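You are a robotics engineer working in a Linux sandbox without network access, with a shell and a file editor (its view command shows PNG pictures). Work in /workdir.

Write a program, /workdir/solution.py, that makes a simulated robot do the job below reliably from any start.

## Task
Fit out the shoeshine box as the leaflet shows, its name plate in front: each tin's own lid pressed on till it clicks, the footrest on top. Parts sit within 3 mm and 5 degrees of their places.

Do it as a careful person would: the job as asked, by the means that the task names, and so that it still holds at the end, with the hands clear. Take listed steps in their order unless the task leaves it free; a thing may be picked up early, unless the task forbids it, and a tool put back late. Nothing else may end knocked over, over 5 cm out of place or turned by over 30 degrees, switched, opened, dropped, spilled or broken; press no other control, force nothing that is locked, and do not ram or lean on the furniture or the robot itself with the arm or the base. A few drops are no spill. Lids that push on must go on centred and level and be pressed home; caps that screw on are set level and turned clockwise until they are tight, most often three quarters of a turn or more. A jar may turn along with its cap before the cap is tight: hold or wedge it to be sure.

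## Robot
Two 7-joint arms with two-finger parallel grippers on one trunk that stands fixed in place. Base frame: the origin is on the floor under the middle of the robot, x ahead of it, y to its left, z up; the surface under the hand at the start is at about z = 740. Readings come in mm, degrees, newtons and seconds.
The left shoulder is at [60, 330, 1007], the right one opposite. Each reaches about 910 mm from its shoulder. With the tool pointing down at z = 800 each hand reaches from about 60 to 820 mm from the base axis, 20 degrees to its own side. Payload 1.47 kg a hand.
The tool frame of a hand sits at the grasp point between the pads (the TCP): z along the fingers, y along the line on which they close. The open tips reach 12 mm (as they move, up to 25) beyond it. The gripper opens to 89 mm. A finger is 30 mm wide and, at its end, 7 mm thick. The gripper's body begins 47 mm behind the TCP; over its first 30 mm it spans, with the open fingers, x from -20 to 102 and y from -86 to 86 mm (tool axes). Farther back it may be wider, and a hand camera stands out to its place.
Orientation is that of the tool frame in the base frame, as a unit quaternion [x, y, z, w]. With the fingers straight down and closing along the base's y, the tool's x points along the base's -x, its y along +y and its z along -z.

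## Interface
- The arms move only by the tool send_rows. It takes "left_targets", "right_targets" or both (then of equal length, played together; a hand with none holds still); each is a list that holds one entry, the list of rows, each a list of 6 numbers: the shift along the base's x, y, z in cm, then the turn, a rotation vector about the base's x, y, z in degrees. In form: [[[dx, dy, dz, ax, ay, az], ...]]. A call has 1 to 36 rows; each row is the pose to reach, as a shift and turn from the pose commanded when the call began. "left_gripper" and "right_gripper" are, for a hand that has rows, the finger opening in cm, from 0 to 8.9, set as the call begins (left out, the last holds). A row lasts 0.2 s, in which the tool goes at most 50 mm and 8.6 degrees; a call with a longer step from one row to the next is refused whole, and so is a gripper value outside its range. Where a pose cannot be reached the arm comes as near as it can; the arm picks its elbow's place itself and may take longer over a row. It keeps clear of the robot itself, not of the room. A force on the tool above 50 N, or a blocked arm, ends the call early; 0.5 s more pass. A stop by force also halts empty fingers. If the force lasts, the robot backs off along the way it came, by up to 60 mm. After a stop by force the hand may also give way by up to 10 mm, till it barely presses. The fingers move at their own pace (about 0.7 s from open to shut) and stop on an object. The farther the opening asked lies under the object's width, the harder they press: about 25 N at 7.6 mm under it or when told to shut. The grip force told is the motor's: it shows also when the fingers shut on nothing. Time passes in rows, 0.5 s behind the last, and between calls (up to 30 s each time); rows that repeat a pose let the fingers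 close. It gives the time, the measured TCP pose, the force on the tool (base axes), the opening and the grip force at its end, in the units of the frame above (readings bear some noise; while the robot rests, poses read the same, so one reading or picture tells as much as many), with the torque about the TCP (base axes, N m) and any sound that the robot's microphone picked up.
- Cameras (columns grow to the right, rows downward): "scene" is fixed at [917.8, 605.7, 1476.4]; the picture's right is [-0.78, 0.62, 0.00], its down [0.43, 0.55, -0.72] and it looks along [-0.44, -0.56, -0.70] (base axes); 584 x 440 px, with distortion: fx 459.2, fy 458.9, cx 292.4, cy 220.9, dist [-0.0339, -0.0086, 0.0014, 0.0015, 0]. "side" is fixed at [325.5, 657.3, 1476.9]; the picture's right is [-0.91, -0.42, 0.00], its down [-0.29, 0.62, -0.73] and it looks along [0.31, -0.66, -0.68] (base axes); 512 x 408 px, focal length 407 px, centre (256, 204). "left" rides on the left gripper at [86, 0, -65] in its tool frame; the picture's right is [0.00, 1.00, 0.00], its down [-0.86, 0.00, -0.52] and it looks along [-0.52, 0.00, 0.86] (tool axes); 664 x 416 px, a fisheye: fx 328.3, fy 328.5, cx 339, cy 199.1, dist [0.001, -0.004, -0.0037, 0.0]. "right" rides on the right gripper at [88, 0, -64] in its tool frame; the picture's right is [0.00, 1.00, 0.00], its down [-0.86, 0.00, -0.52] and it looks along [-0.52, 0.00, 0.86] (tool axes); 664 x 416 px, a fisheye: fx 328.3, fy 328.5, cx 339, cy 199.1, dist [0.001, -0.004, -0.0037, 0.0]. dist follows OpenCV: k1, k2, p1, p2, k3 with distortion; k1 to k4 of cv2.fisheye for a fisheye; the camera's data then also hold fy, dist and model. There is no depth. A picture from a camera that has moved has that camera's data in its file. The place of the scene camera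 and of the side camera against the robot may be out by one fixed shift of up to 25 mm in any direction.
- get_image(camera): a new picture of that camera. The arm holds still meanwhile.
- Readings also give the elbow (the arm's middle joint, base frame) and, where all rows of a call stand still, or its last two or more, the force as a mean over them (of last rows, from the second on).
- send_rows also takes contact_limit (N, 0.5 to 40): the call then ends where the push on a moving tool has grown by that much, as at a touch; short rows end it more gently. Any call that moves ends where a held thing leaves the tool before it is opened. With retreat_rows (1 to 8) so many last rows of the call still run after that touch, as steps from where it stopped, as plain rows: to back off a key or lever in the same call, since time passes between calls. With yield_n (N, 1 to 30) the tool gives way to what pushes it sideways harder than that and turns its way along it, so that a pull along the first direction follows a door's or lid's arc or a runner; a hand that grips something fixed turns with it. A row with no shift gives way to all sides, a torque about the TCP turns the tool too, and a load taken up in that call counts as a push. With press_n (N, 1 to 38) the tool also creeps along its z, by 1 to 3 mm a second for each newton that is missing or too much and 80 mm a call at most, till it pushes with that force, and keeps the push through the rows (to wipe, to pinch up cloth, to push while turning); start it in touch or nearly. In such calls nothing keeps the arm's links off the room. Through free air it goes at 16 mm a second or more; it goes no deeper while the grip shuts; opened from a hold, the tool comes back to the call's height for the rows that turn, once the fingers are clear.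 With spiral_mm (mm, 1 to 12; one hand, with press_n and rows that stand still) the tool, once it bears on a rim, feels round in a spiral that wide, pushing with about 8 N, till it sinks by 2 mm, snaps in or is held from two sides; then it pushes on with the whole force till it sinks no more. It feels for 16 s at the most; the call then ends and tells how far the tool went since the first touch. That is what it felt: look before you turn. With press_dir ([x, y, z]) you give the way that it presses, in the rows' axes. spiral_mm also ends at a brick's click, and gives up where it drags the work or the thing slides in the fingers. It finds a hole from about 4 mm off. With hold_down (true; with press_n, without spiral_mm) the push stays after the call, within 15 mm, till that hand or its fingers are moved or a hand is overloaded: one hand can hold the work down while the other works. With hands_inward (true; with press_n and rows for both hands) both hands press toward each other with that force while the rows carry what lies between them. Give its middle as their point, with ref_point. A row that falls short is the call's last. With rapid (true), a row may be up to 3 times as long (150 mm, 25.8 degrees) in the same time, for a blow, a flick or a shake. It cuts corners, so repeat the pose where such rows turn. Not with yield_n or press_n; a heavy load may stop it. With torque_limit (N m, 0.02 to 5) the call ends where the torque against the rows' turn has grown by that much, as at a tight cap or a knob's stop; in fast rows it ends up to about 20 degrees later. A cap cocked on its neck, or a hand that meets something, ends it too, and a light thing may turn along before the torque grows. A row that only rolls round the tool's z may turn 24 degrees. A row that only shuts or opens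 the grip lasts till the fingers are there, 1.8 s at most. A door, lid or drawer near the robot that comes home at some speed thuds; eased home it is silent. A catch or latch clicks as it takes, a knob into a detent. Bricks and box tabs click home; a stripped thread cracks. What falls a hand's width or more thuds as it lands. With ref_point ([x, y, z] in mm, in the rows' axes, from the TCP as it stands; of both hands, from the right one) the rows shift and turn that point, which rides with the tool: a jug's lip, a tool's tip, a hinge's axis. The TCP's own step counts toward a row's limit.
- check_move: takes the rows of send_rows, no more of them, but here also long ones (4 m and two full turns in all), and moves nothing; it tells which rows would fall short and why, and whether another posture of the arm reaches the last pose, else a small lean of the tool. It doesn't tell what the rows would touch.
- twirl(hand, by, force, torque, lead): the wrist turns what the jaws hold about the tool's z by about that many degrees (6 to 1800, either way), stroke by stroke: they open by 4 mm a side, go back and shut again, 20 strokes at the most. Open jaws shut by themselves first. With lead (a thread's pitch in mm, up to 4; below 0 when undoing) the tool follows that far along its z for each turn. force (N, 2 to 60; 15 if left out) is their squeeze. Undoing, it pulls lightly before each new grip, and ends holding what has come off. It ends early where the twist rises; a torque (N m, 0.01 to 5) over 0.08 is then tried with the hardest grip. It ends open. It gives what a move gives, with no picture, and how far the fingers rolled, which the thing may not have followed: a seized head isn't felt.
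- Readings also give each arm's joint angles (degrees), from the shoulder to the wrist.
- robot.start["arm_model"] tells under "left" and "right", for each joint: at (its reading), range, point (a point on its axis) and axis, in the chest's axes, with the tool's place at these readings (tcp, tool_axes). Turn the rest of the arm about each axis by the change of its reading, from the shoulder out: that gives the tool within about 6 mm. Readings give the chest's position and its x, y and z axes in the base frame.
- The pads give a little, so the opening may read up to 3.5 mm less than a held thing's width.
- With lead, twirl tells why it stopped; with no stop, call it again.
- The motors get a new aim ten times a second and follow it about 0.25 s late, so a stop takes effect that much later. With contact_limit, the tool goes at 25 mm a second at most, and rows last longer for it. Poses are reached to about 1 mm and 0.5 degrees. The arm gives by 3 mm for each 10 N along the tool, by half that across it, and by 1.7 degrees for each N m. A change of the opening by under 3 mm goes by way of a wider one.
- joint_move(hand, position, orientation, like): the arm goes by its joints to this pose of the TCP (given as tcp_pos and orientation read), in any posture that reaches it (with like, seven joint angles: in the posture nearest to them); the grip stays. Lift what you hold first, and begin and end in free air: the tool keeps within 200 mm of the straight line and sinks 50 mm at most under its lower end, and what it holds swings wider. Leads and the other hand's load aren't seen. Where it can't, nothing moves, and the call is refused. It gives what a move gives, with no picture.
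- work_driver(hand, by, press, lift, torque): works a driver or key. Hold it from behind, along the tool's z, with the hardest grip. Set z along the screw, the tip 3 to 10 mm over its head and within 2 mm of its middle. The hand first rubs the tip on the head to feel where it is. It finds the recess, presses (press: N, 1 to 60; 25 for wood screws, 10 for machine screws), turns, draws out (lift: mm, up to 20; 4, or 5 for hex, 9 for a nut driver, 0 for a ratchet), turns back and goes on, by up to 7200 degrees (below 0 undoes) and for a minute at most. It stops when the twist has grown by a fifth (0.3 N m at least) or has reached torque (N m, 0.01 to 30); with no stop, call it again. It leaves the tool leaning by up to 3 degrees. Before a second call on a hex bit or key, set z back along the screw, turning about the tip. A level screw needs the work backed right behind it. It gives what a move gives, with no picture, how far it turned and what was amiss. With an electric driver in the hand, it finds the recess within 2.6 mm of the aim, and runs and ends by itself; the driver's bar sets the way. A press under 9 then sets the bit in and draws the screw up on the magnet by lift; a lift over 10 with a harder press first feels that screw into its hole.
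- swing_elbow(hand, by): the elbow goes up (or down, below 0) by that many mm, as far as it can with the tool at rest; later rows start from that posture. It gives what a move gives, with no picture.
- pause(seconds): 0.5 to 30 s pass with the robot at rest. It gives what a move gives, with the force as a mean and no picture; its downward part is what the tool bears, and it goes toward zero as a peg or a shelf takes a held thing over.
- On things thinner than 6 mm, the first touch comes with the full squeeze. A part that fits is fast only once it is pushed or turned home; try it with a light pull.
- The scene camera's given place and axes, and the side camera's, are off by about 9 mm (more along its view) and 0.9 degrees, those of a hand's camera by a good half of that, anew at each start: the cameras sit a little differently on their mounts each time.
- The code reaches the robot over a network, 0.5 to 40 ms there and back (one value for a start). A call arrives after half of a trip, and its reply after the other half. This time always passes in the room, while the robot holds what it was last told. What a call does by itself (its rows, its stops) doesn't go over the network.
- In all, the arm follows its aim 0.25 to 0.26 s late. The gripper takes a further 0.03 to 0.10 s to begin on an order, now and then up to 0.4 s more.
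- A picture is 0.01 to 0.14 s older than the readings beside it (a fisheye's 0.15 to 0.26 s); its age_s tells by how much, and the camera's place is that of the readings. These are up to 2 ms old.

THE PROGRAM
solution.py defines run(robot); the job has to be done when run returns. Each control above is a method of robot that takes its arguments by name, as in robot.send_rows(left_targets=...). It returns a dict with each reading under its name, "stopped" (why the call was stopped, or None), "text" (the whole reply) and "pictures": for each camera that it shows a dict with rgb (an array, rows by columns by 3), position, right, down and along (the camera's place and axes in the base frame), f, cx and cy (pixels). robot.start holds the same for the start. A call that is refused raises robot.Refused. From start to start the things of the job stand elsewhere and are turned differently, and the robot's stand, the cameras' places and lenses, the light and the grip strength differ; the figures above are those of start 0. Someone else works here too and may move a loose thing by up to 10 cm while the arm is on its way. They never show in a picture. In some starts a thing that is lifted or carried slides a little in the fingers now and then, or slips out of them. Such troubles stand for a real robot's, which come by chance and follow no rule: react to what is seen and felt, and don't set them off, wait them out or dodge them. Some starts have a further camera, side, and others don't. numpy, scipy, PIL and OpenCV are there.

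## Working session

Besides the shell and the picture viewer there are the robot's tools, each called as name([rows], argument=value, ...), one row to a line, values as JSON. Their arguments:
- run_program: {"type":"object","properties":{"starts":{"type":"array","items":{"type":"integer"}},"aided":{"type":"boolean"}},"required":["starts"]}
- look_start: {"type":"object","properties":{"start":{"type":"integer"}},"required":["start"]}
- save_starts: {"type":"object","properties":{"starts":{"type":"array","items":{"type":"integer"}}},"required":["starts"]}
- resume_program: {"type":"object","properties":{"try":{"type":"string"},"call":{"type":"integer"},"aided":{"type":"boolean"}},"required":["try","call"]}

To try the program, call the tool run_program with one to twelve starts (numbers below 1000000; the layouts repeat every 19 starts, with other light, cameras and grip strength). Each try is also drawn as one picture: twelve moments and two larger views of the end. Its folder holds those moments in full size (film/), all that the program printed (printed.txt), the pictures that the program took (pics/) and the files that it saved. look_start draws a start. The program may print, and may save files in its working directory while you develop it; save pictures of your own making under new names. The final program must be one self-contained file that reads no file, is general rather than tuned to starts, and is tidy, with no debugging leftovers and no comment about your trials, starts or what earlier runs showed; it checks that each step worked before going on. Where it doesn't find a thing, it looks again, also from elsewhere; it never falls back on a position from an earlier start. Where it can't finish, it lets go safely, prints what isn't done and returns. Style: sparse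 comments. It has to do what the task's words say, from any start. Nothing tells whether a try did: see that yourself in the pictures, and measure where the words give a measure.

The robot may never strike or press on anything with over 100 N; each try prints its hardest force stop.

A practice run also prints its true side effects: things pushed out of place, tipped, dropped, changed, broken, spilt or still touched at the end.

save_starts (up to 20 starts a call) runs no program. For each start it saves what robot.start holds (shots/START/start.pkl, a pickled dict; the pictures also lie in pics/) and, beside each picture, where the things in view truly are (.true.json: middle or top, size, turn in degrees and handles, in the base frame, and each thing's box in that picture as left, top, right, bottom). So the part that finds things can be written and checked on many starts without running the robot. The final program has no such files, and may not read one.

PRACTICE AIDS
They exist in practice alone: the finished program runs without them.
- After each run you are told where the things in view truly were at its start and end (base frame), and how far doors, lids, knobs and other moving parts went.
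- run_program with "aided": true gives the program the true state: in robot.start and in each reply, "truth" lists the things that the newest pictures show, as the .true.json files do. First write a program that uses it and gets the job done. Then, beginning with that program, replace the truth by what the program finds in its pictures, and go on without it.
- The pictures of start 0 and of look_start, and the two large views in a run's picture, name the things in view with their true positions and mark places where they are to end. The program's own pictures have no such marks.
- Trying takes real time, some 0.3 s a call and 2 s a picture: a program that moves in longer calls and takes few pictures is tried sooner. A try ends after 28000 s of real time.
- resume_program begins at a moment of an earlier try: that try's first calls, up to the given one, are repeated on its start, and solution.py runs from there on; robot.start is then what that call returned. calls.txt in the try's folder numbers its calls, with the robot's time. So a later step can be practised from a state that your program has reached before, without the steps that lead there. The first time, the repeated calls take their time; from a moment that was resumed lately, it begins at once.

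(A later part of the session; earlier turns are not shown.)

```bash
cd /workdir && cat src/a_geo.py src/b_models.py
```

```text
"""Fits out the shoeshine box as its leaflet shows.

Lengths are in mm, angles in degrees; a pose is a 4x4 matrix in the base frame.
"""
import itertools
from collections import Counter

import cv2
import numpy as np
from scipy.ndimage import distance_transform_edt, gaussian_filter
from scipy.optimize import linprog
from scipy.spatial import KDTree
from scipy.spatial.transform import Rotation

X, Y, Z = np.eye(3)
TABLE_Z, BOARD_Z = 740.0, 749.0


class Hopeless(Exception):
    """The job cannot go on."""


class Trouble(Exception):
    """A move went wrong, and can be tried again."""


class Dropped(Trouble):
    def __init__(self, part):
        super().__init__(f'the {part.name} slipped out of the fingers')
        self.part = part


# ---------------------------------------------------------------- poses

def rot(*vector):
    return Rotation.from_rotvec(np.squeeze(vector), degrees=True).as_matrix()


def turn_of(R):
    return Rotation.from_matrix(R[..., :3, :3]).as_rotvec(degrees=True)


def pose(p=(0, 0, 0), R=np.eye(3)):
    p, R = np.asarray(p, float), np.asarray(R, float)
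    T = np.zeros(np.broadcast_shapes(p.shape[:-1], R.shape[:-2]) + (4, 4))
    T[..., :3, :3], T[..., :3, 3], T[..., 3, 3] = R, p, 1
    return T


def spin(*vector):
    return pose(R=rot(*vector))


def inv(T):
    return np.linalg.inv(T)


def apply(T, points):
    points = np.asarray(points, float)
    return points @ T[:3, :3].T + T[:3, 3]


def placed(poses, points):
    return points @ poses[..., :3, :3].swapaxes(-1, -2) + poses[..., None, :3, 3]


def raised(T, height):
    return pose(Z * height) @ T


def backed(tool, distance):
    return tool @ pose(-Z * distance)


def nudged(T, step, about):
    """T shifted by step[:3] and turned by step[3:] about a point."""
    R = rot(step[3:])
    return pose(about + step[:3] - R @ about, R) @ T


def unit(v):
    return v / np.maximum(np.linalg.norm(v, axis=-1, keepdims=True), 1e-9)


def angle(a, b):
    return np.degrees(np.arccos(np.clip(np.sum(unit(a) * unit(b), -1), -1, 1)))


def heading(v):
    return np.degrees(np.arctan2(v[..., 1], v[..., 0]))


def wrap(a, middle=0):
    return middle + (a - middle + 180) % 360 - 180


# ---------------------------------------------------------------- shapes

# Each material's colour in shade, in plain light and in glare, and how far its hue strays.
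COLOURS = {
    'mat': ((60, 68, 51), (101, 117, 87), (134, 154, 111), 0.024),
    'board': ((85, 67, 43), (150, 120, 78), (183, 147, 94), 0.020),
    'wood': ((46, 23, 8), (116, 74, 48), (155, 116, 92), 0.055),
    'cream': ((64, 49, 29), (135, 111, 72), (240, 218, 163), 0.030),
    'beech': ((86, 59, 29), (157, 118, 73), (208, 176, 134), 0.033),
    'black': ((22, 19, 16), (48, 45, 41), (150, 146, 131), 0.045),
    'tan': ((110, 52, 18), (153, 80, 33), (185, 135, 105), 0.040),
    'oxblood': ((50, 16, 16), (82, 33, 32), (125, 95, 88), 0.045),
    'steel': ((60, 50, 38), (110, 94, 72), (200, 192, 170), 0.080),
    'white': ((100, 90, 74), (170, 162, 142), (270, 263, 236), 0.028),
    'blue': ((22, 42, 72), (46, 85, 130), (130, 150, 170), 0.065),
    'tan lid': ((95, 45, 10), (185, 105, 42), (245, 215, 185), 0.055),
    'oxblood lid': ((70, 18, 16), (145, 48, 42), (240, 205, 190), 0.075),
}
MATERIALS = ('unknown', *COLOURS)


def loft(rings, materials):
    """A body through rings of corners, bottom first; a material for each end and band."""
    if isinstance(materials, str):
        materials = [materials] * (len(rings) + 1)
    return np.array(rings, float), [MATERIALS.index(m) for m in materials]


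def block(x, y, z, material, corner=0):
    x, y = sorted(x), sorted(y)
    outline = []
    for k, (i, j) in enumerate(((1, 1), (0, 1), (0, 0), (1, 0))):
        for a in np.radians(90 * k + np.linspace(0, 90, 5 if corner else 1)):
            outline.append((x[i] + corner * (np.cos(a) + 1 - 2 * i),
                            y[j] + corner * (np.sin(a) + 1 - 2 * j)))
    return loft([[(*p, h) for p in outline] for h in z], material)


def lathe(profile, materials, y=0, sides=28):
    a = np.arange(sides) * 2 * np.pi / sides
    return loft([np.c_[r * np.cos(a), y + r * np.sin(a), np.full(sides, z)] for r, z in profile], materials)


def moved(T, body):
    return apply(T, body[0]), body[1]


def both(half):
    return -half, half


class Shape:
    """Convex solids for ray casting, with points sampled along edges and over faces."""

    def __init__(self, bodies, spacing=3.0, marks=()):
        self.solids, edges, faces = [], [], []
        for rings, materials in bodies:
            self._add(rings, materials, spacing, edges, faces)
        self.corners = np.concatenate([rings.reshape(-1, 3) for rings, _ in bodies])
        self.centre = (self.corners.min(0) + self.corners.max(0)) / 2
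        self.radius = np.linalg.norm(self.corners - self.centre, axis=1).max()
        if not spacing:
            return
        edges, faces = np.array(edges), np.array(faces)
        point, _, n1, n2 = edges[:, :12].reshape(-1, 4, 3).transpose(1, 0, 2)
        seam = np.zeros(len(edges), bool)
        for n, m in ((n1, n2), (n2, n1)):
            probe = point + 0.3 * unit(n - m * np.sum(n * m, 1)[:, None]) - 0.1 * m
            seam |= (self.material_at(probe) == edges[:, 13]) & (np.sum(n * m, 1) < 0.5)
        edges = edges[~seam]
        for y, r, z in marks:
            a = np.arange(0, 2 * np.pi, min(spacing / r, 0.4))
            edges = np.r_[edges, [[r * np.cos(t), y + r * np.sin(t), z, -np.sin(t), np.cos(t), 0,
                                   *Z, *Z, 1, 0] for t in a]]
        self.edges = edges
        self.faces = faces[self.material_at(faces[:, :3] + 0.3 * faces[:, 3:6]) < 0]

    def _add(self, rings, materials, spacing, edges, faces):
        ahead = np.roll(rings, -1, 1)
        up = unit(np.cross(rings[0, 1] - rings[0, 0], rings[0, 2] - rings[0, 1]))
        sides = unit(np.cross(ahead[1:] - rings[:-1], rings[1:] - ahead[:-1]))
        normals = np.concatenate([[sides[0] * 0 - up], sides, [sides[0] * 0 + up]])
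        for b, side in enumerate(sides):
            low, high = rings[b], rings[b + 1]
            if (high[0] - low[0]) @ up > 0.01:
                n, at = np.r_[side, [-up, up]], np.r_[low, [low[0], high[0]]]
                middle = (low + high).mean(0) / 2
                self.solids.append((n, np.sum(n * at, 1), middle,
                                    np.linalg.norm(np.r_[low, high] - middle, axis=1).max(),
                                    np.array([materials[b + 1]] * len(side) + [materials[b], materials[b + 2]])))
        if not spacing:
            return

        def spots(length, gap):
            n = max(1, round(length / gap))
            return (np.arange(n) + 0.5) / n

        def edge(a, b, n1, n2, m1, m2):
            length = np.linalg.norm(b - a)
            sharp = m1 != m2 or n1 @ n2 < 0.75
            edges.extend([*(a + t * (b - a)), *unit(b - a), *n1, *n2, sharp, m1]
                         for t in spots(length, spacing) if length > 1.2)

        def face(a, b, c, d, normal, material):
            area = np.linalg.norm(np.cross(d - a, c - b)) / 2
            s = spots(max(np.linalg.norm(b - a), np.linalg.norm(d - c)), spacing * 1.5)
            t = spots(np.linalg.norm(c + d - a - b) / 2, spacing * 1.5)
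            for i, j in itertools.product(s, t):
                width = (1 - j) * np.linalg.norm(b - a) + j * np.linalg.norm(d - c)
                share = 2 * width / (np.linalg.norm(b - a) + np.linalg.norm(d - c)) / len(s) / len(t)
                faces.append([*((1 - j) * (a + i * (b - a)) + j * (c + i * (d - c))), *normal,
                              area * share, material])

        for k in range(rings.shape[1]):
            for b in range(len(rings)):
                edge(rings[b, k], ahead[b, k], normals[b, k], normals[b + 1, k], *materials[b:b + 2])
            for b in range(1, len(rings)):
                edge(rings[b - 1, k], rings[b, k], normals[b, k - 1], normals[b, k], materials[b], materials[b])
                face(rings[b - 1, k], ahead[b - 1, k], rings[b, k], ahead[b, k], normals[b, k], materials[b])
            for b in (0, -1):
                middle = rings[b].mean(0)
                face(rings[b, k], ahead[b, k], middle, middle, normals[b, k], materials[b])

    def material_at(self, points, margin=0.0):
        found = np.full(len(points), -1)
        for normals, offsets, _, _, materials in self.solids:
            found[(points @ normals.T < offsets + margin).all(1)] = materials[0]
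        return found


class Thing:
    def __init__(self, name, shape, T=None):
        self.name, self.shape, self.T = name, shape, T
        self.kind, self.tops = name.split()[-1], (None,)

    @property
    def centre(self):
        return apply(self.T, self.shape.centre)


def cast(things, origin, rays, margin=0.0):
    """Distance along unit rays to the first solid that they meet, and its material."""
    origin = np.broadcast_to(origin, rays.shape)
    depth, material = np.full(len(rays), np.inf), np.zeros(len(rays), int)

    def passing(o, d, middle, radius):
        to = middle - o
        along = np.einsum('ij,ij->i', to, d)
        return np.flatnonzero((np.einsum('ij,ij->i', to, to) - along ** 2 < (radius + 2 * margin) ** 2)
                              & (along > -radius))

    for thing in things:
        near = passing(origin, rays, thing.centre, thing.shape.radius)
        o, d = apply(inv(thing.T), origin[near]), rays[near] @ thing.T[:3, :3]
        for normals, offsets, middle, radius, materials in thing.shape.solids if len(near) else ():
            i = passing(o, d, middle, radius)
            slope = normals @ d[i].T + 1e-12
            t = ((offsets + margin)[:, None] - normals @ o[i].T) / slope
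            enters = np.where(slope < 0, t, -np.inf)
            first, last = enters.max(0), np.where(slope > 0, t, np.inf).min(0)
            hit = (first < last) & (first > 0) & (first < depth[near[i]])
            depth[near[i[hit]]], material[near[i[hit]]] = first[hit], materials[enters[:, hit].argmax(0)]
    return depth, material


# ---------------------------------------------------------------- the things of the job

FLOOR, SOCKET_Y, POST_LENGTH, LID_SEAT = 8.0, 147.7, 135.0, 13.0
RAILS = [(135, 0), (115, 335), (115, -335)]
CELLS = {'black': (-43, 90), 'tan': (-43, 0), 'oxblood': (-43, -90)}


def box_shape():
    bodies = [block(both(83), both(132), (0, FLOOR), 'wood')]
    for s in (-1, 1):
        bodies += [block((83 * s, 92 * s), both(141), (0, 50), 'wood'),
                   block(both(83), (132 * s, 141 * s), (0, 50), 'wood'),
                   block(both(29), (154.4 * s, 161 * s), (0, 50), 'wood')]
        for t in (-1, 1):
            bodies += [block((20.75 * t, 29 * t), (141 * s, 154.4 * s), (0, 50), 'wood'),
                       block((3.7 * t, 8.7 * t), (127 * s, 132 * s), (FLOOR, 44.5), 'wood')]
            bodies += [block((78 * s, 83 * s), (y + 3.7 * t, y + 8.7 * t), (FLOOR, 44.5), 'wood') for y in both(45)]
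    return Shape(bodies, 4.0)


def divider_shape(half, notches, mouth):
    cuts = [-half] + [y + d for y in notches for d in both(3.5)] + [half]
    return Shape([block(both(3), both(half), sorted((20, 40 - mouth)), 'cream')]
                 + [block(both(3), cuts[i:i + 2], sorted((20, mouth)), 'cream') for i in range(0, len(cuts), 2)])


def tin_shapes(colour):
    """A tin, its lid, and the two as one."""
    def lid(z, *below):
        paint = colour if colour == 'black' else f'{colour} lid'
        return Shape([*below, lathe([(25.4, z), (25.6, z + 10)], paint)], marks=[(0, r, z + 10) for r in (20.9, 22.2)])

    foot, paints = [(21.5, 0), (24.1, 3.5), (24.1, 12.2)], ['steel', 'steel', colour, 'steel']
    return {f'{colour} tin': Shape([lathe(foot + [(22.6, 20), (21.8, 20.3)], paints + ['steel', colour])]),
            f'{colour} lid': lid(0), f'closed {colour} tin': lid(LID_SEAT, lathe(foot, paints))}


def bench_shape():
    bodies = [block((-450, 400), both(580), (-39, -9), 'mat'),
              block((-175, 365), both(450), (-9, 0), 'board'),
              moved(pose((169, 0, 0), rot(0, 30, 0)), block((0, 4), both(207), (0, 306), 'unknown')),
              block((167, 330), both(207), (0, 3), 'unknown')]
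    for (x, y), gap, half in zip(RAILS + [(30, 225), (30, -225)], (3.7, 3.7, 3.7, 7, 7), (90, 50, 50, 20, 20)):
        bodies += [block((x + s * gap, x + s * (gap + 8)), (y - half, y + half), (0, 12), 'black') for s in (-1, 1)]
    return Shape(bodies, 0)


BOX, BENCH = box_shape(), bench_shape()
# Where a divider's notches lie along it, and at which edge they open.
NOTCHES = {'long divider': (both(45), 40), 'short divider': ([0], 0)}
SHAPES = {
    'long divider': divider_shape(131.2, *NOTCHES['long divider']),
    'short divider': divider_shape(82.2, *NOTCHES['short divider']),
    **tin_shapes('black'), **tin_shapes('tan'), **tin_shapes('oxblood'),
    'brush': Shape([block(both(14.3), both(30), (0, 18.5), 'black', 6),
                    block(both(16.6), both(32.6), (18.5, 41), 'beech', 8)]),
    'bottle': Shape([lathe([(17, 0), (17, 12.3), (17, 52), (17, 62), (11, 70.7), (13, 70.7), (13, 92)],
                           ['white', 'white', 'blue', 'white', 'white', 'blue', 'blue', 'blue'])]),
    'dauber': Shape([lathe([(14, 0), (16.4, 2.8), (16.4, 15), (17.8, 15), (17.8, 26), (9.8, 32), (9.5, 41),
                            (12.8, 47.2), (13, 63.3), (9.2, 69.5)], ['black'] * 3 + ['beech'] * 8)]),
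    'post': Shape([block(both(20), both(6), (0, POST_LENGTH), 'wood'),
                   lathe([(4.35, POST_LENGTH), (4.35, 149), (2.5, 154)], 'cream', sides=12)]),
    'footrest': Shape([block(both(20.8), both(167), (0, 14), 'wood', 10), block(both(16), both(120), (14, 16), 'black')],
                      marks=[(y, 5.25, 14) for y in both(SOCKET_Y)]),
}


UPRIGHT, UPSIDE_DOWN, ON_X, ON_Y = np.eye(3), rot(180, 0, 0), rot(0, 90, 0), rot(90, 0, 0)
# The ways in which each kind of part can lie; it is set aside in the first.
LIES = {
    'divider': [ON_X, UPRIGHT],
    'tin': [UPRIGHT, UPRIGHT, UPRIGHT, UPSIDE_DOWN, ON_Y],
    'lid': [UPRIGHT, UPRIGHT, UPSIDE_DOWN],
    'brush': [UPRIGHT, UPRIGHT, UPSIDE_DOWN, ON_X],
    'bottle': [UPRIGHT, ON_Y],
    'dauber': [UPRIGHT, rot(97, 0, 0)],
    'post': [ON_Y, ON_Y, UPRIGHT, ON_X],
    'footrest': [UPRIGHT, UPRIGHT, UPSIDE_DOWN, ON_X],
}
MIDDLES = {'divider': 20, 'lid': 5, 'post': POST_LENGTH / 2, 'footrest': 7}
ROUND = ('tin', 'lid', 'bottle', 'dauber')

# The leaflet's steps: each part with its place in the box, whose name plate faces along -x.
STEPS = [
    [('long divider', pose((0, 0, FLOOR)))],
    [('short divider', pose((0, y, FLOOR), rot(0, 0, 90))) for y in both(45)],
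    [(f'{colour} tin', pose((*cell, FLOOR))) for colour, cell in CELLS.items()],
    [(f'{colour} lid', pose((*cell, FLOOR + LID_SEAT))) for colour, cell in CELLS.items()],
    [('brush', pose((43, -90, FLOOR))), ('dauber', pose((43, 90, FLOOR))), ('bottle', pose((43, 0, FLOOR)))],
    [('post', pose((0, y, FLOOR))) for y in both(SOCKET_Y)],
    [('footrest', pose((0, 0, FLOOR + POST_LENGTH)))],
]
# How far above its seat a part meets what it has to fit into.
ENTRY = {'divider': 40, 'lid': 7, 'post': 42, 'footrest': 19}


def twins(kind):
    """The turns that leave a part looking the same."""
    return pose(R=rot(np.outer(np.arange(0, 360, 15 if kind in ROUND else 180), Z)))


# ---------------------------------------------------------------- the gripper and its grasps

def tip_of(width):
    """How far the finger tips reach beyond the TCP."""
    return np.sqrt(55 ** 2 - (width / 2 - 9) ** 2) - 30


HAND = [(both(20), both(53), (-80, -47)), (both(38), both(53), (-135, -80)), ((-55, -35), both(30), (-125, -85)),
        ((35, 107), both(15), (-125, -72)), (both(45), both(45), (-290, -135))]
FINGER = [(both(15), (0, 7), (-45, 0)), (both(9), (7, 13), (-45, -10)),
          (both(15), (4, 30), (-58, -45)), (both(15), (4, 47), (-85, -58))]


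def finger_bodies(width):
    return [block(x, side * (np.array(y) + width / 2), np.array(z) + tip_of(width), 'unknown')
            for x, y, z in FINGER for side in (-1, 1)]


def skin(blocks, gap):
    points = []
    for spans in blocks:
        grid = np.stack(np.meshgrid(*[np.linspace(a, b, int(np.ceil((b - a) / gap)) + 1) for a, b in spans]), -1)
        points.append(grid[np.any(grid[..., None] == np.array(spans), axis=(-1, -2))])
    return np.concatenate(points)


HAND_SKIN, FINGER_SKIN = skin(HAND, 28), np.r_[skin(FINGER[:2], 7.5), skin(FINGER[2:], 11)]


def finger_skin(width):
    points = FINGER_SKIN + (0, width / 2, tip_of(width))
    return np.r_[points, points * (1, -1, 1)]


class Grasp:
    """The tool's pose in the frame of a part, and the part's width there."""

    def __init__(self, T, width, cost=0.0):
        self.T, self.width, self.cost = T, width, cost


def pinches(width, closing, side, deepest, tilts=(0,), cost=0.0):
    """Grasps that come from a side, each tilted about the closing axis, whose tips get as far as a deepest point."""
    grasps = []
    for point, tilt, y in itertools.product(deepest, sorted({*tilts, *np.negative(tilts)}), (closing, -closing)):
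        z = rot(y * tilt) @ -side
        x = np.cross(y, z)
        tip = point + 15 * x * np.clip(2 * x @ side, -1, 1)
        tip = tip + side * (15 * abs(x @ side) - (tip - point) @ side)
        grasps.append(Grasp(pose(tip - z * tip_of(width), np.c_[x, y, z]), width, cost + (tilt / 70) ** 2))
    return grasps


def grasp_table():
    few, some, many = (0, 15), (0, 15, 30, 45), (0, 15, 30, 45, 60)

    def divider(on_top, on_face):
        return (pinches(6, X, Z, [(0, y, 24) for y in on_top], (0, 12, 24, 36, 48))
                + pinches(6, X, -Z, [(0, y, 16) for y in on_top], (0, 30), 1)
                + pinches(40, Z, X, [(-2, y, 20) for y in on_face], cost=1))

    tin = (pinches(48, Y, Z, [(0, 0, 6)], many) + pinches(48, Y, -Z, [(0, 0, 16)], some, 0.5)
           + pinches(48, Y, X, [(-10, 0, 8)], some, 1))
    lid = (pinches(51.4, Y, Z, [(0, 0, 2)], some) + pinches(51.4, Y, -Z, [(0, 0, 8)], some, 0.5)
           + pinches(51.4, Y, Z, [(0, 0, 4)], cost=1.5) + pinches(51.4, Y, X, [(-10, 0, 5)], some, 1))
    table = {
        'long divider': divider((0, 18, 72), (0, 72)),
        'short divider': divider((0, 30, 48), (30, 55)),
        'brush': (pinches(34, X, Z, [(0, 0, 24)], many) + pinches(66, Y, Z, [(0, 0, 24)], many, 0.5)
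                  + pinches(34, X, -Z, [(0, 0, 37)], some, 1) + pinches(66, Y, X, [(-8, 0, 30)], some, 1)
                  + pinches(34, X, Y, [(0, 10, 30)], some, 1)),
        'bottle': (pinches(26, Y, Z, [(0, 0, 75)], many) + pinches(34, Y, Z, [(0, 0, 47)], many, 0.3)
                   + pinches(34, Y, X, [(-10, 0, 30), (-10, 0, 50)], some, 0.6)
                   + pinches(26, Y, X, [(-9, 0, 82)], some, 1) + pinches(34, Y, -Z, [(0, 0, 20)], some, 1)),
        'dauber': (pinches(26, Y, Z, [(0, 0, 48)], many) + pinches(26, Y, X, [(-9, 0, 55)], some, 0.6)
                   + pinches(36, Y, X, [(-10, 0, 20)], some, 1) + pinches(36, Y, -Z, [(0, 0, 27)], some, 1)),
        'post': (pinches(40, X, Y, [(0, -4.5, z) for z in (75, 95)], many) + pinches(40, X, Y, [(0, -4.5, 115)], many, 0.5)
                 + pinches(40, X, Y, [(0, -4.5, z) for z in (25, 50)], (0, 30), 0.5)
                 + pinches(40, X, Y, [(0, -2, z) for z in (50, 95)], (0, 30), 2)
                 + pinches(12, Y, X, [(0, 0, z) for z in (75, 105)], many, 0.3)
                 + pinches(40, X, Z, [(0, 0, 115)], some, 0.2) + pinches(12, Y, Z, [(0, 0, 115)], some, 0.2)
                 + pinches(40, X, -Z, [(0, 0, 20)], some, 1)),
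        'footrest': (pinches(42, X, Z, [(0, 0, 2)], some) + pinches(42, X, Z, [(0, 0, 6)], cost=0.5)
                     + pinches(42, X, Z, [(0, 35, 2)], some, 1) + pinches(42, X, Z, [(0, 35, 6)], cost=1.5)
                     + pinches(42, X, Z, [(0, 75, 2), (0, 75, 6)], cost=3)
                     + pinches(42, X, -Z, [(0, 0, 13), (0, 35, 13)], few, 1)
                     + pinches(16, Z, X, [(0, 0, 8), (0, 35, 8)], few, 1)),
    }
    for colour in CELLS:
        table.update({f'{colour} tin': tin, f'{colour} lid': lid,
                      f'closed {colour} tin': [Grasp(raised(g.T, LID_SEAT), g.width, g.cost) for g in lid]})
    body = Shape([block(*spans, 'unknown') for spans in HAND], 0)
    return {name: [g for g in grasps if body.material_at(apply(inv(g.T), SHAPES[name].edges[::3, :3]), 6).max() < 0]
            for name, grasps in table.items()}


GRASPS = grasp_table()
```

```bash
cd /workdir && cat src/c_view.py
```

```text
# ---------------------------------------------------------------- pictures

HUE_LOW, HUE_STEP, HUE_CELLS = np.array([-0.9, -0.7, 2.4]), np.array([0.0125, 0.0175, 0.15]), (200, 130, 24)


def hue(rgb):
    r, g, b = np.moveaxis(np.log(np.maximum(rgb, 0) + 6), -1, 0)
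    return np.stack([r - g, g - b, (r + g + b) / 3], -1)


def colour_table():
    """Log likelihood of each colour under each material."""
    axes = [low + step * np.arange(n) for low, step, n in zip(HUE_LOW, HUE_STEP, HUE_CELLS)]
    t = np.linspace(-1, 1, 41)
    share = np.exp(-2 * t * t) / np.exp(-2 * t * t).sum()
    table = []
    for *colours, stray in COLOURS.values():
        line = hue(np.stack([np.interp(t, (-1, 0, 1), c) for c in np.transpose(colours)], 1))
        bells = [np.exp(-0.5 * ((axis - line[:, k, None]) / s) ** 2) / (2.5 * s)
                 for k, (axis, s) in enumerate(zip(axes, (stray, 1.3 * stray, 0.2)))]
        table.append(np.log(np.einsum('t,ti,tj,tk->ijk', share, *bells, optimize=True) + 0.3).ravel())
    return np.array([np.max(table, 0) - 0.5] + table, np.float32)


LIKELIHOOD = colour_table()


class View:
    """A fisheye picture; mount holds the camera's shift and turn against its given place."""

    def __init__(self, picture, mount, tool, width):
        self.picture, self.mount, self.tool = picture, mount, tool
        u, _, v = np.linalg.svd(np.array([picture['right'], picture['down'], picture['along']], float).T)
        self.given = pose(picture['position'], u @ v)
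        self.focus = np.array([picture['f'], picture.get('fy', picture['f'])])
        self.middle = np.array([picture['cx'], picture['cy']])
        self.lens = [float(k) for k in picture['dist']]
        self.rgb = cv2.GaussianBlur(picture['rgb'].astype(np.float32), (0, 0), 0.7)
        self.rgb *= 110 / np.median(self.rgb[::4, ::4])
        self.hand = Thing('hand', Shape(finger_bodies(width), 0), tool)
        self.cells = self.grain = None
        self.place()

    def place(self, step=0.0):
        fix = self.mount + step
        self.T = self.given @ pose(fix[:3], rot(fix[3:]))
        self.eye, self.layers, self.backdrop = self.T[:3, 3], {}, None

    def _bend(self, t):
        k, t2 = self.lens, t * t
        return 1 + t2 * (k[0] + t2 * (k[1] + t2 * (k[2] + t2 * k[3])))

    def pixels(self, x, y, z):
        r = np.sqrt(x * x + y * y) + 1e-6
        t = np.minimum(np.arctan2(r, z), 1.5)
        scale = t * self._bend(t) / r
        return (x * scale * float(self.focus[0]) + float(self.middle[0]),
                y * scale * float(self.focus[1]) + float(self.middle[1]))

    def project(self, points):
        return np.stack(self.pixels(*((points - self.eye) @ self.T[:3, :3]).T), -1)

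    def rays(self, pixels):
        m = (pixels - self.middle) / self.focus
        t = d = np.linalg.norm(m, axis=-1) + 1e-9
        for _ in range(4):
            t = d / self._bend(t)
        return np.c_[m * (np.sin(t) / d)[:, None], np.cos(t)] @ self.T[:3, :3].T

    def shows(self, pixels):
        size = np.array(self.rgb.shape[1::-1])
        return ((pixels > 4) & (pixels < size - 5)).all(-1) & (np.linalg.norm(pixels - self.middle, axis=-1) < 325)

    def set_backdrop(self, things):
        """Notes, at half size, what the known things leave unexplained in the picture."""
        key = [(id(t), t.T.tobytes()) for t in things]
        if key == self.backdrop:
            return
        rgb = self.rgb[::2, ::2]
        if not self.layers:
            grid = np.mgrid[:rgb.shape[0], :rgb.shape[1]][::-1].reshape(2, -1).T * 2.0
            self.grid = self.rays(grid).astype(np.float32)
            self.free = np.where(self.shows(grid), cast([self.hand], self.eye, self.grid, 3.0)[0], 0)
        self.depth, material = self.free.astype(np.float32), np.zeros(len(self.free), int)
        for k, thing in zip(key, things):
            if k not in self.layers:
                depth, kind = cast([thing], self.eye, self.grid)
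                hit = np.flatnonzero(depth < np.inf)
                self.layers[k] = hit, depth[hit].astype(np.float32), kind[hit].astype(np.uint8)
            hit, depth, kind = self.layers[k]
            front = depth < self.depth[hit]
            self.depth[hit[front]], material[hit[front]] = depth[front], kind[front]
        self.layers, self.backdrop = {k: self.layers[k] for k in key}, key
        rgb = rgb.reshape(-1, 3)
        ground = np.flatnonzero(np.isin(material, (1, 2, 3)) & (self.depth < 550))[::5]
        if len(ground) > 200:
            ground = ground[material[ground] < 3] if np.sum(material[ground] < 3) > 500 else ground
            ratio = np.array([c[1] for c in COLOURS.values()])[material[ground] - 1] / (rgb[ground] + 1)
            rgb = rgb * np.median(ratio / ratio[:, 1:2], 0) * np.median(ratio[:, 1])
        cells = np.clip(np.rint((hue(rgb) - HUE_LOW) / HUE_STEP), 0, np.array(HUE_CELLS) - 1).astype(int)
        self.cells = np.ravel_multi_index(cells.T, HUE_CELLS)
        self.explained = LIKELIHOOD[material, self.cells]

    def gain(self, material, at):
        return np.clip(LIKELIHOOD[material, self.cells[at]] - self.explained[at], -2.5, 2.5)

    def edge_grain(self):
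        """Strength and doubled angle of the edge at each pixel, as a vector."""
        if self.grain is None:
            tinted = 2.5 * self.rgb - 1.5 * self.rgb.mean(2, keepdims=True)
            level = self.rgb.mean(2, keepdims=True) + 60
            gx, gy = (cv2.Sobel(tinted, -1, k, 1 - k, scale=0.125) / level for k in (1, 0))
            grain = np.dstack([(gx * gx - gy * gy).sum(2), 2 * (gx * gy).sum(2)])
            power = (gx * gx + gy * gy).sum(2)
            grain /= (0.5 * (power + cv2.dilate(power, np.ones((5, 5)))) + 0.05 ** 2)[..., None]
            self.grain = cv2.GaussianBlur(grain, (0, 0), 1.0).reshape(-1, 2).T.copy()
        return self.grain

    def locate(self, x, y, z):
        """For points in the camera's frame: their pixel, its half-size cell, and whether they are in sight."""
        u, v = self.pixels(x, y, z)
        h, w = self.rgb.shape[:2]
        at = (np.clip(v * 0.5 + 0.5, 0, (h - 1) // 2).astype(int) * ((w + 1) // 2)
              + np.clip(u * 0.5 + 0.5, 0, (w - 1) // 2).astype(int))
        return u, v, at, (self.depth[at] + 5) ** 2 > x * x + y * y + z * z

    def edges_in_sight(self, thing, others):
        """The thing's edge samples that show, their pixels and their normals in the picture."""
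        edges = thing.shape.edges
        to_eye = apply(inv(thing.T), self.eye) - edges[:, :3]
        a, b = (np.sum(edges[:, k:k + 3] * to_eye, 1) > 0 for k in (6, 9))
        edges = edges[(a ^ b) | (a & b & (edges[:, 12] > 0))]
        points = apply(thing.T, edges[:, :3])
        pixels = self.project(points)
        along = self.project(apply(thing.T, edges[:, :3] + edges[:, 3:6])) - pixels
        far, rays = np.linalg.norm(points - self.eye, axis=1), unit(points - self.eye)
        keep = self.shows(pixels) & (np.linalg.norm(along, axis=1) * far > 0.25 * self.focus[0])
        edges, pixels, along, far, rays = (v[keep] for v in (edges, pixels, along, far, rays))
        keep = ((cast([thing] + [o for o in others if o is not thing], self.eye, rays)[0] > far - 1.5)
                & (cast([self.hand], self.eye, rays, 2.0)[0] > far))
        return edges[keep], pixels[keep], unit(along[keep]) @ [[0, 1], [-1, 0]]

    def edge_near(self, pixels, normals, spread):
        """The likeliest edge across each point: its offset along the normal and its weight."""
        steps = np.arange(-np.ceil(2.5 * spread) - 2, np.ceil(2.5 * spread) + 2.1, 0.5)
        line = pixels[:, None] + steps[:, None] * normals[:, None]
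        profile = sum(cv2.remap(self.rgb, (line + k * normals[:, None, ::-1] * (1, -1)).astype(np.float32),
                                None, cv2.INTER_CUBIC, borderMode=cv2.BORDER_REPLICATE) for k in (-1.3, 0, 1.3)) / 3
        change = profile[:, 2:] - profile[:, :-2]
        slope = np.linalg.norm(change, axis=2) + np.linalg.norm(change - change.mean(2, keepdims=True), axis=2)
        slope /= profile[:, 1:-1].mean(2) + 60
        before, peak, after = slope[:, :-2], slope[:, 1:-1], slope[:, 2:]
        offset = steps[2:-2] + 0.25 * (before - after) / np.minimum(before - 2 * peak + after, -1e-9)
        weight = np.where((peak > before) & (peak >= after), peak ** 2 / (peak ** 2 + 0.06 ** 2), 0)
        best = (weight * np.exp(-0.5 * (steps[2:-2] / spread) ** 2)).argmax(1)[:, None]
        weight = np.take_along_axis(weight, best, 1)[:, 0]
        return np.take_along_axis(offset, best, 1)[:, 0] * (weight > 0), weight


# How freely a fit may shift a thing along, and turn it about, three axes.
FREE = np.array([5, 5, 2, 3, 3, 5])
RESTING = np.array([5, 5, 0.003, 0.002, 0.002, 5])
IN_HAND = np.array([0.3, 0.02, 0.3, 0.02, 0.3, 0.02])
MOUNT_SPREAD = np.array([5, 5, 8, 0.5, 0.5, 0.5])
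MOUNT_TRIM = np.array([0.1, 0.1, 0.001, 0.001, 0.001, 0.001])


def fit(thing, views, others, spreads=(4, 2.5, 1.5, 1), freedom=FREE, axes=np.eye(3), mounts=(), play=MOUNT_SPREAD):
    """Moves the thing (and the listed camera mounts) till its edges lie on those in the views.

    Returns the share of its outline that the pictures bear out.
    """
    start, about, step, support = thing.T, thing.centre, np.zeros(6), 0.0
    given, prior = np.concatenate([step, *mounts]), 1 / np.r_[freedom, np.tile(play, len(mounts))] ** 2
    for spread in spreads:
        rows, misses, weights = [], [], []
        for view in views:
            edges, pixels, normals = view.edges_in_sight(thing, others)
            if len(edges) < 4:
                continue
            points = apply(thing.T, edges[:, :3])
            zoom = max(1, 220 / np.median(np.linalg.norm(points - view.eye, axis=1)))
            pull = np.stack([np.sum((view.project(points + 0.1 * e) - pixels) * normals, 1) * 10 for e in np.eye(3)], 1)
            row = np.zeros((len(points), len(prior)))
            row[:, :6] = np.c_[pull @ axes, np.radians(np.cross(points - thing.centre, pull)) @ axes]
            for k, mount in enumerate(mounts):
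                if mount is view.mount:
                    R = view.T[:3, :3]
                    row[:, 6 * k + 6:6 * k + 12] = -np.c_[pull @ R, np.radians(np.cross(points - view.eye, pull)) @ R]
            offset, weight = view.edge_near(pixels, normals, spread * zoom)
            rows.append(row / zoom)
            misses.append(offset / zoom)
            weights.append(weight)
        if not rows:
            return 0.0
        rows, misses, weights = np.concatenate(rows), np.concatenate(misses), np.concatenate(weights)
        now, change = np.concatenate([step, *mounts]) - given, np.zeros(len(prior))
        for _ in range(6):
            w = weights / (1 + ((misses - rows @ change) / (0.6 * spread)) ** 2) ** 2
            change = np.linalg.solve(rows.T @ (rows * w[:, None]) + np.diag(prior), rows.T @ (w * misses) - prior * now)
        support = np.mean(weights * np.exp(-0.5 * ((misses - rows @ change) / 0.8) ** 2))
        step += change[:6]
        thing.T = nudged(start, np.r_[axes @ step[:3], axes @ step[3:]], about)
        for k, mount in enumerate(mounts):
            mount += change[6 * k + 6:6 * k + 12]
        for view in views if mounts else ():
            view.place()
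    return support


def measure(thing, views, others):
    """Fits a thing as it would rest on the others, unless a free fit is far better."""
    others = [o for o in others if o is not thing]
    views = [v for v in views if np.linalg.norm(v.eye - thing.centre) < 500]
    relief, start = Relief(others), thing.T
    results = [(0.7 * fit(thing, views, others, (3, 2, 1.5, 1)), thing.T)]
    for thing.T in (start, thing.T):
        for spreads in ((3, 2), (1.5, 1)):
            thing.T = relief.settled(thing.shape, thing.T)
            support = fit(thing, views, others, spreads, RESTING)
        results.append((support, thing.T))
    support, thing.T = max(results, key=lambda result: result[0])
    return support


def notches_shown(divider, views, others):
    """Above zero if the views show gaps where the pose has the notches, and none across from them."""
    notches, mouth = NOTCHES[divider.name]
    inward = np.sign(20 - mouth)
    samples = np.array([[x, y, mouth + inward * depth, *normal] for y in notches for x, depth, normal in
                        [(x, 0, -inward * Z) for x in (-1, 0, 1)] + [(3 * s, d, s * X) for s in (-1, 1) for d in (4, 9, 14)]])
    samples = np.r_[samples, samples * (1, 1, -1, 1, 1, -1) + (0, 0, 40, 0, 0, 0)]
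    sign, total = np.repeat((1, -1), len(samples) // 2), 0.0
    points, normals, along = apply(divider.T, samples[:, :3]), samples[:, 3:] @ divider.T[:3, :3].T, 8 * divider.T[:3, 1]
    for view in views:
        far, rays = np.linalg.norm(points - view.eye, axis=1), unit(points - view.eye)
        pixels = np.array([view.project(points + k * along) for k in (-1, 0, 1)], np.float32)
        seen = view.shows(pixels).all(0) & (cast([view.hand, *others], view.eye, rays)[0] > far)
        before, at, after = cv2.remap(view.rgb, pixels, None, cv2.INTER_LINEAR)
        gap = np.minimum(*(np.linalg.norm(at - side, axis=1) / (np.linalg.norm(side, axis=1) + 30) for side in (before, after)))
        total += np.sum(seen * sign * np.maximum(-np.sum(rays * normals, 1) - 0.2, 0) * (200 / far) ** 2
                        * (np.minimum(gap, 0.25) - 0.08))
    return total


def tell_ends(thing, views, others):
    """Turns a nearly symmetric part end for end if the views bear that out better."""
    if thing.kind not in MIDDLES:
        return
    flip = nudged(np.eye(4), np.array([0, 0, 0, 0, 180, 0]), Z * MIDDLES[thing.kind])
    if thing.kind == 'divider':
        wrong = notches_shown(thing, views, others) < 0
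    else:
        edges = thing.shape.edges
        odd = KDTree(edges[:, :3]).query(apply(flip, edges[:, :3]))[0] > 2.2
        colour, outline, _ = rate(thing.shape, np.array([thing.T, thing.T @ flip]), views, edges=edges[odd])
        wrong = np.argmax(outline + 0.1 * colour)
    if wrong:
        thing.T = thing.T @ flip
        measure(thing, views, others)


def rate(shape, poses, views, detail=1.0, edges=None):
    """How well colours and edges in the views bear out each pose, and how much of it they show."""
    pick = np.random.default_rng(0)
    share = np.cumsum(shape.faces[:, 6])
    count = int(160 * detail)
    faces = shape.faces[np.searchsorted(share, (np.arange(count) + pick.random(count)) / count * share[-1])]
    edges = shape.edges if edges is None else edges
    edges = pick.permutation(edges)[:int(detail * min(len(edges), 900) * (detail > 0.4))]
    faces, edges = faces.astype(np.float32), edges.astype(np.float32)
    colour, outline, sight = np.zeros((3, len(poses)))
    for view in views:
        centres = poses[:, :3, :3] @ shape.centre + poses[:, :3, 3]
        far = np.linalg.norm(centres - view.eye, axis=1)
        near = np.flatnonzero((far < 520) & (angle(centres - view.eye, view.T[:3, 2])
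                                             < 52 + np.degrees(shape.radius / far)))
        if not len(near):
            continue
        T = (inv(view.T) @ poses[near]).astype(np.float32)
        eye = -np.einsum('nji,nj->ni', T[:, :3, :3], T[:, :3, 3])
        trust = np.minimum(1, (300 / far[near]) ** 2)

        def towards(samples, k):
            return eye @ samples[:, k:k + 3].T - np.sum(samples[:, :3] * samples[:, k:k + 3], 1)

        def seen_from(points, mask):
            return [(T[:, k, :3] @ points.T + T[:, k, 3:])[mask] for k in range(3)]

        slant = towards(faces, 3) / far[near, None]
        i, j = np.nonzero(slant > 0)
        _, _, at, seen = view.locate(*seen_from(faces[:, :3], slant > 0))
        area = slant[i, j] * seen
        colour[near] += trust * np.bincount(i, area * view.gain(faces[j, 7].astype(int), at), len(near)) * 4 / count
        in_sight = np.bincount(i, area, len(near)) / np.maximum(np.bincount(i, slant[i, j], len(near)), 1e-6)
        sight[near] += trust * in_sight
        if len(edges):
            a, b = towards(edges, 6) > 0, towards(edges, 9) > 0
            drawn = (a ^ b) | (a & b & (edges[:, 12] > 0))
            i = np.nonzero(drawn)[0]
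            u, v, _, seen = view.locate(*seen_from(edges[:, :3], drawn))
            du, dv = view.pixels(*seen_from(edges[:, :3] + edges[:, 3:6], drawn))
            du, dv = du - u, dv - v
            h, w = view.rgb.shape[:2]
            at = np.clip(v + 0.5, 0, h - 1).astype(int) * w + np.clip(u + 0.5, 0, w - 1).astype(int)
            c, s = view.edge_grain()
            agree = (c[at] * (dv * dv - du * du) - 2 * s[at] * du * dv) / (du * du + dv * dv + 1e-3)
            outline[near] += trust * np.bincount(i, agree * seen, len(near)) / np.maximum(drawn.sum(1), 1)
    return colour / (sight + 0.5), outline / (sight + 0.5), sight


class Relief:
    """The height of the highest surface over each spot of the table."""
    STEP, LOW, SIZE = 1.0, np.array([0, -950]), (1250, 1900)

    def __init__(self, things):
        self.height = np.full(self.SIZE, TABLE_Z, np.float32)
        self.grown = {}
        for thing in things:
            if thing.tops[0] != thing.T.tobytes():
                thing.tops = thing.T.tobytes(), *self._tops(thing)
            window, tops = thing.tops[1:]
            self.height[window] = np.maximum(self.height[window], tops)

    def _tops(self, thing):
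        cells = (apply(thing.T, thing.shape.corners)[:, :2] - self.LOW) / self.STEP
        low, high = (np.clip(v.astype(int), 0, self.SIZE) for v in (cells.min(0), cells.max(0) + 2))
        window = np.s_[low[0]:high[0], low[1]:high[1]]
        spots = np.mgrid[window].reshape(2, -1).T * self.STEP + self.LOW
        depth = cast([thing], np.c_[spots, np.full(len(spots), 1500)], np.tile(-Z, (len(spots), 1)))[0]
        return window, (1500 - depth).reshape(high - low).astype(np.float32)

    def under(self, points, margin=0):
        """Height below the points, with all things grown sideways by the margin (or shrunk)."""
        if margin not in self.grown:
            shape = cv2.MORPH_ELLIPSE if margin < 10 else cv2.MORPH_RECT
            disc = cv2.getStructuringElement(shape, (2 * abs(margin) + 1,) * 2)
            self.grown[margin] = (cv2.dilate if margin > 0 else cv2.erode)(self.height, disc)
        i, j = (np.clip((points[..., k] - self.LOW[k]) / self.STEP + 0.5, 0, self.SIZE[k] - 1).astype(int) for k in (0, 1))
        return self.grown[margin][i, j]

    def lift(self, poses, points, margin, headroom):
        """How far each pose must rise for its points to clear everything."""
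        points = placed(poses.astype(np.float32), points.astype(np.float32))
        return np.maximum((self.under(points, margin) + headroom - points[..., 2]).max(-1), 0)

    def rested(self, shape, poses):
        """The poses, raised or lowered till the shape touches what is below it."""
        points = placed(poses, shape.edges[::len(shape.edges) // 150 + 1, :3])
        poses = poses.copy()
        poses[:, 2, 3] += (self.under(points, -2) - points[..., 2]).max(1)
        return poses

    def settled(self, shape, T):
        """The pose, tilted and lowered till the shape's middle is as low as it can get."""
        for limit in (0.12, 0.06, 0.02):
            points, middle = apply(T, np.r_[shape.corners, shape.edges[:, :3]]), apply(T, shape.centre)
            gap = points[:, 2] - self.under(points, -1)
            near = (gap > -7) & (gap < 4 + 2 * limit * shape.radius)
            if not near.any():
                break
            levers = np.c_[np.ones(near.sum()), points[near, :2] - middle[:2]]
            lift, a, b = linprog([1, 0, 0], -levers, gap[near], bounds=[(-12, 30), both(limit), both(limit)]).x
            T = nudged(T, np.array([0, 0, lift, np.degrees(b), -np.degrees(a), 0]), middle)
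        return T


def search(shape, lies, views, relief, region, seeds, count=3):
    """The likeliest places of a shape within the region, by trial and selection among poses."""
    chance = np.random.default_rng(1)
    tried = [np.zeros((0, 4, 4))]
    for view in views:
        everywhere = np.arange(len(view.cells))
        for material in np.unique(shape.faces[:, 7]).astype(int):
            faces = shape.faces[shape.faces[:, 7] == material]
            fresh = (view.gain(material, everywhere) > 1) & (view.depth > 60) & (view.depth < 520)
            fresh = cv2.erode(fresh.astype(np.uint8).reshape(view.rgb[::2, ::2].shape[:2]), np.ones((2, 2)))
            at = np.flatnonzero(fresh)
            spots = view.eye + view.grid[at] * view.depth[at, None]
            inside = region(spots)
            if not inside.any():
                continue
            n = int(seeds / len(views) * (0.2 + faces[:, 6].sum() / shape.faces[:, 6].sum()))
            k = chance.choice(np.flatnonzero(inside), n)
            R = (Rotation.from_rotvec(np.outer(chance.random(n) * 2 * np.pi, Z)).as_matrix()
                 @ np.array(lies)[chance.integers(len(lies), size=n)])
            R[::4] = Rotation.from_quat(chance.normal(size=(n, 4))[::4]).as_matrix()
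            face = np.einsum('nij,nj->ni', R, faces[chance.integers(len(faces), size=n), :3])
            rise = face[:, 2] - (R[:, 2] @ shape.corners.T).min(1)
            rays = view.grid[at[k]]
            tried.append(pose(spots[k] - rays * (rise / np.maximum(-rays[:, 2], 0.3))[:, None] - face, R))
    poses, kept = np.concatenate(tried), []
    for stage, (size, detail) in enumerate(((1, 0.3), (0.7, 0.3), (0.5, 0.5), (0.35, 0.5), (0.25, 0.5), (0.15, 1), (0.1, 1), (0, 1))):
        poses = relief.rested(shape, poses)
        centres = placed(poses, shape.centre[None])[:, 0]
        poses, centres = poses[region(centres)], centres[region(centres)]
        if not len(poses):
            return []
        colour, outline, _ = rate(shape, poses, views, detail)
        order, kept = np.argsort(-colour - 4 * outline), []
        while len(order) and len(kept) < (max(count + 2, int(40 * size)) if size else count):
            kept.append(order[0])
            order = order[np.linalg.norm(centres[order] - centres[order[0]], axis=1) > 12]
        n = 70 if size else 1
        stride = chance.normal(size=(len(kept), n, 6)) * size * chance.random((len(kept), n, 1)) * 2
        stride[:, 0] = 0
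        stride[..., 3:5] *= chance.random((len(kept), n, 1)) < 0.4
        R = Rotation.from_rotvec(stride[..., 3:].reshape(-1, 3) * (0.25, 0.25, min(0.6, 16 / shape.radius))).as_matrix()
        about = np.repeat(centres[kept], n, 0)
        poses = pose(about + 9 * stride[..., :3].reshape(-1, 3) - np.einsum('nij,nj->ni', R, about), R) @ np.repeat(poses[kept], n, 0)
    return list(poses)


def find_box(views, known):
    """The rough place of the box on the board."""
    for view in views:
        view.set_backdrop(known)
    best = np.array([600.0, 0, 0])
    for span, count in (((200, 300, 30), (21, 31, 5)), ((20, 20, 10), (9, 9, 9)), ((5, 5, 2.5), (7, 7, 5))):
        axes = [np.linspace(b - s, b + s, n) for b, s, n in zip(best, span, count)]
        x, y, yaw = np.reshape(np.meshgrid(*axes), (3, -1))
        poses = pose(np.c_[x, y, np.full(len(x), BOARD_Z)], rot(np.outer(yaw, Z)))
        colour, outline, sight = rate(BOX, poses, views, 0.5)
        k = np.argmax((colour + 4 * outline) * (sight + 0.5))
        best = x[k], y[k], yaw[k]
    return poses[k]


def calibrate(box, views):
    """Finds how each hand camera sits on its mount, and the box with it."""
    mounts = list({id(v.mount): v.mount for v in views}.values())
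    shifts = np.mgrid[-18:19:2, -18:19:2, -15:16:5].reshape(3, -1).T
    rows, misses = [], []
    for view in views:
        view.set_backdrop([])
        edges = view.edges_in_sight(box, [])[0]
        if len(edges) < 150:
            continue
        axes, R = np.linalg.svd([box.centre - view.eye])[2][::-1].T, view.T[:3, :3]
        best = shifts[rate(BOX, pose(shifts @ axes.T) @ box.T, [view], 0.5, edges)[1].argmax()]
        row = np.zeros((3, 2 + 6 * len(mounts)))
        k = 2 + 6 * [id(m) for m in mounts].index(id(view.mount))
        row[:, :2] = np.eye(3, 2)
        row[:, k:k + 6] = -np.c_[R, np.radians(np.cross(R.T, box.centre - view.eye)).T]
        rows.append(axes.T @ row * [[1], [1], [0.4]])
        misses.append(best * (1, 1, 0.4))
    if len(rows) < 3:
        return 0.0
    rows, misses = np.concatenate(rows), np.concatenate(misses)
    prior, change = np.diag(1.5 / np.r_[10, 10, np.tile(MOUNT_SPREAD, len(mounts))] ** 2), np.zeros(rows.shape[1])
    for scale in (20, 10, 5, 3, 2, 2):
        w = 1 / (1 + ((misses - rows @ change) / scale) ** 2)
        change = np.linalg.solve(rows.T @ (rows * w[:, None]) + prior, rows.T @ (w * misses))
    box.T = pose((*change[:2], 0)) @ box.T
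    for k, mount in enumerate(mounts):
        mount += change[2 + 6 * k:8 + 6 * k]
    for view in views:
        view.place()
    return fit(box, views, [], (4, 3, 2, 1.5, 1, 1), RESTING, mounts=mounts)


def jiggled(thing, views, slack, axes, about):
    """The pose near a thing's own that the views bear out best, by trial and selection."""
    chance, steps = np.random.default_rng(3), np.zeros((1, 6))
    for size in (1, 0.7, 0.5, 0.4, 0.3, 0.2):
        steps = np.r_[steps, chance.choice(steps, 400) + chance.normal(size=(400, 6)) * size]
        shift, R = (steps * slack)[:, :3] @ axes.T, rot((steps * slack)[:, 3:] @ axes.T)
        poses = pose(about + shift - R @ about, R) @ thing.T
        colour, outline, _ = rate(thing.shape, poses, views, 0.6)
        best = np.argsort(0.01 * np.linalg.norm(steps, axis=1) - outline - 0.1 * colour)[:15]
        steps = steps[best]
    return poses[best[0]]


def measure_closely(thing, views, others):
    """Measures a thing; if it fits poorly, tries whether it leans on something."""
    results = [(measure(thing, views, others), thing.T)]
    if results[0][0] < 0.48:
        size = np.ptp(thing.shape.corners, axis=0)
        slack = np.r_[3, 3, 3, np.degrees(10 / np.sqrt(size @ size - size ** 2))]
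        thing.T = jiggled(thing, views, slack, thing.T[:3, :3], thing.centre)
        results.append((0.8 * fit(thing, views, others, (2, 1.5, 1)), thing.T))
    support, thing.T = max(results, key=lambda result: result[0])
    return support


def fit_in_hand(part, tool, views):
    """Finds how a held part has slid or swung between the pads."""
    for view in views:
        view.set_backdrop([])
    part.T = jiggled(part, views, np.array([2, 0, 3, 0, 6, 0]), tool[:3, :3], apply(tool, Z * 12))
    return fit(part, views, [], (2, 1.5, 1), IN_HAND, tool[:3, :3])


def belief(thing, views, support):
    """One figure for how surely the thing is where it is thought to be; above 1 it is there."""
    colour, outline, sight = (v[0] for v in rate(thing.shape, thing.T[None], views))
    return 0.25 * min(colour, 2.5) + 1.5 * outline + support * min(1, 0.4 + sight) + thing.shape.radius / 700 - 0.1


def overlap(a, b):
    """Whether two things reach well into each other."""
    for u, v in ((a, b), (b, a)):
        if u.name in SHAPES:
            inside = u.shape.faces[:, :3] - 3 * u.shape.faces[:, 3:6]
            if (v.shape.material_at(apply(inv(v.T) @ u.T, inside), -0.5) >= 0).mean() > 0.06:
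                return True
    return False


def identify(missing, views, known, region, hints):
    """Places as many of the missing things as the views show, the surest first; returns those."""
    found, leads = [], {}
    while len(found) < len(missing):
        for view in views:
            view.set_backdrop(known + found)
        relief = Relief(known + found)
        for name in {t.name for t in missing if t not in found and not leads.get(t.name)}:
            leads[name] = []
            seeds = 3500 if len(missing) > 3 else 12000
            for T in hints(name) + search(SHAPES[name], LIES[name.split()[-1]], views, relief, region, seeds):
                lead = Thing(name, SHAPES[name], T)
                leads[name].append((belief(lead, views, measure(lead, views, known + found)), lead))
        count = len(found)
        for score, lead in sorted(sum(leads.values(), []), key=lambda pair: -pair[0]):
            waiting = [t for t in missing if t.name == lead.name and t not in found]
            if score > 1 and waiting and not any(overlap(lead, t) for t in known + found):
                tell_ends(lead, views, known + found)
                waiting[0].T, waiting[0].score = lead.T, score
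                found.append(waiting[0])
        if len(found) == count:
            break
        leads = {}
    return found
```

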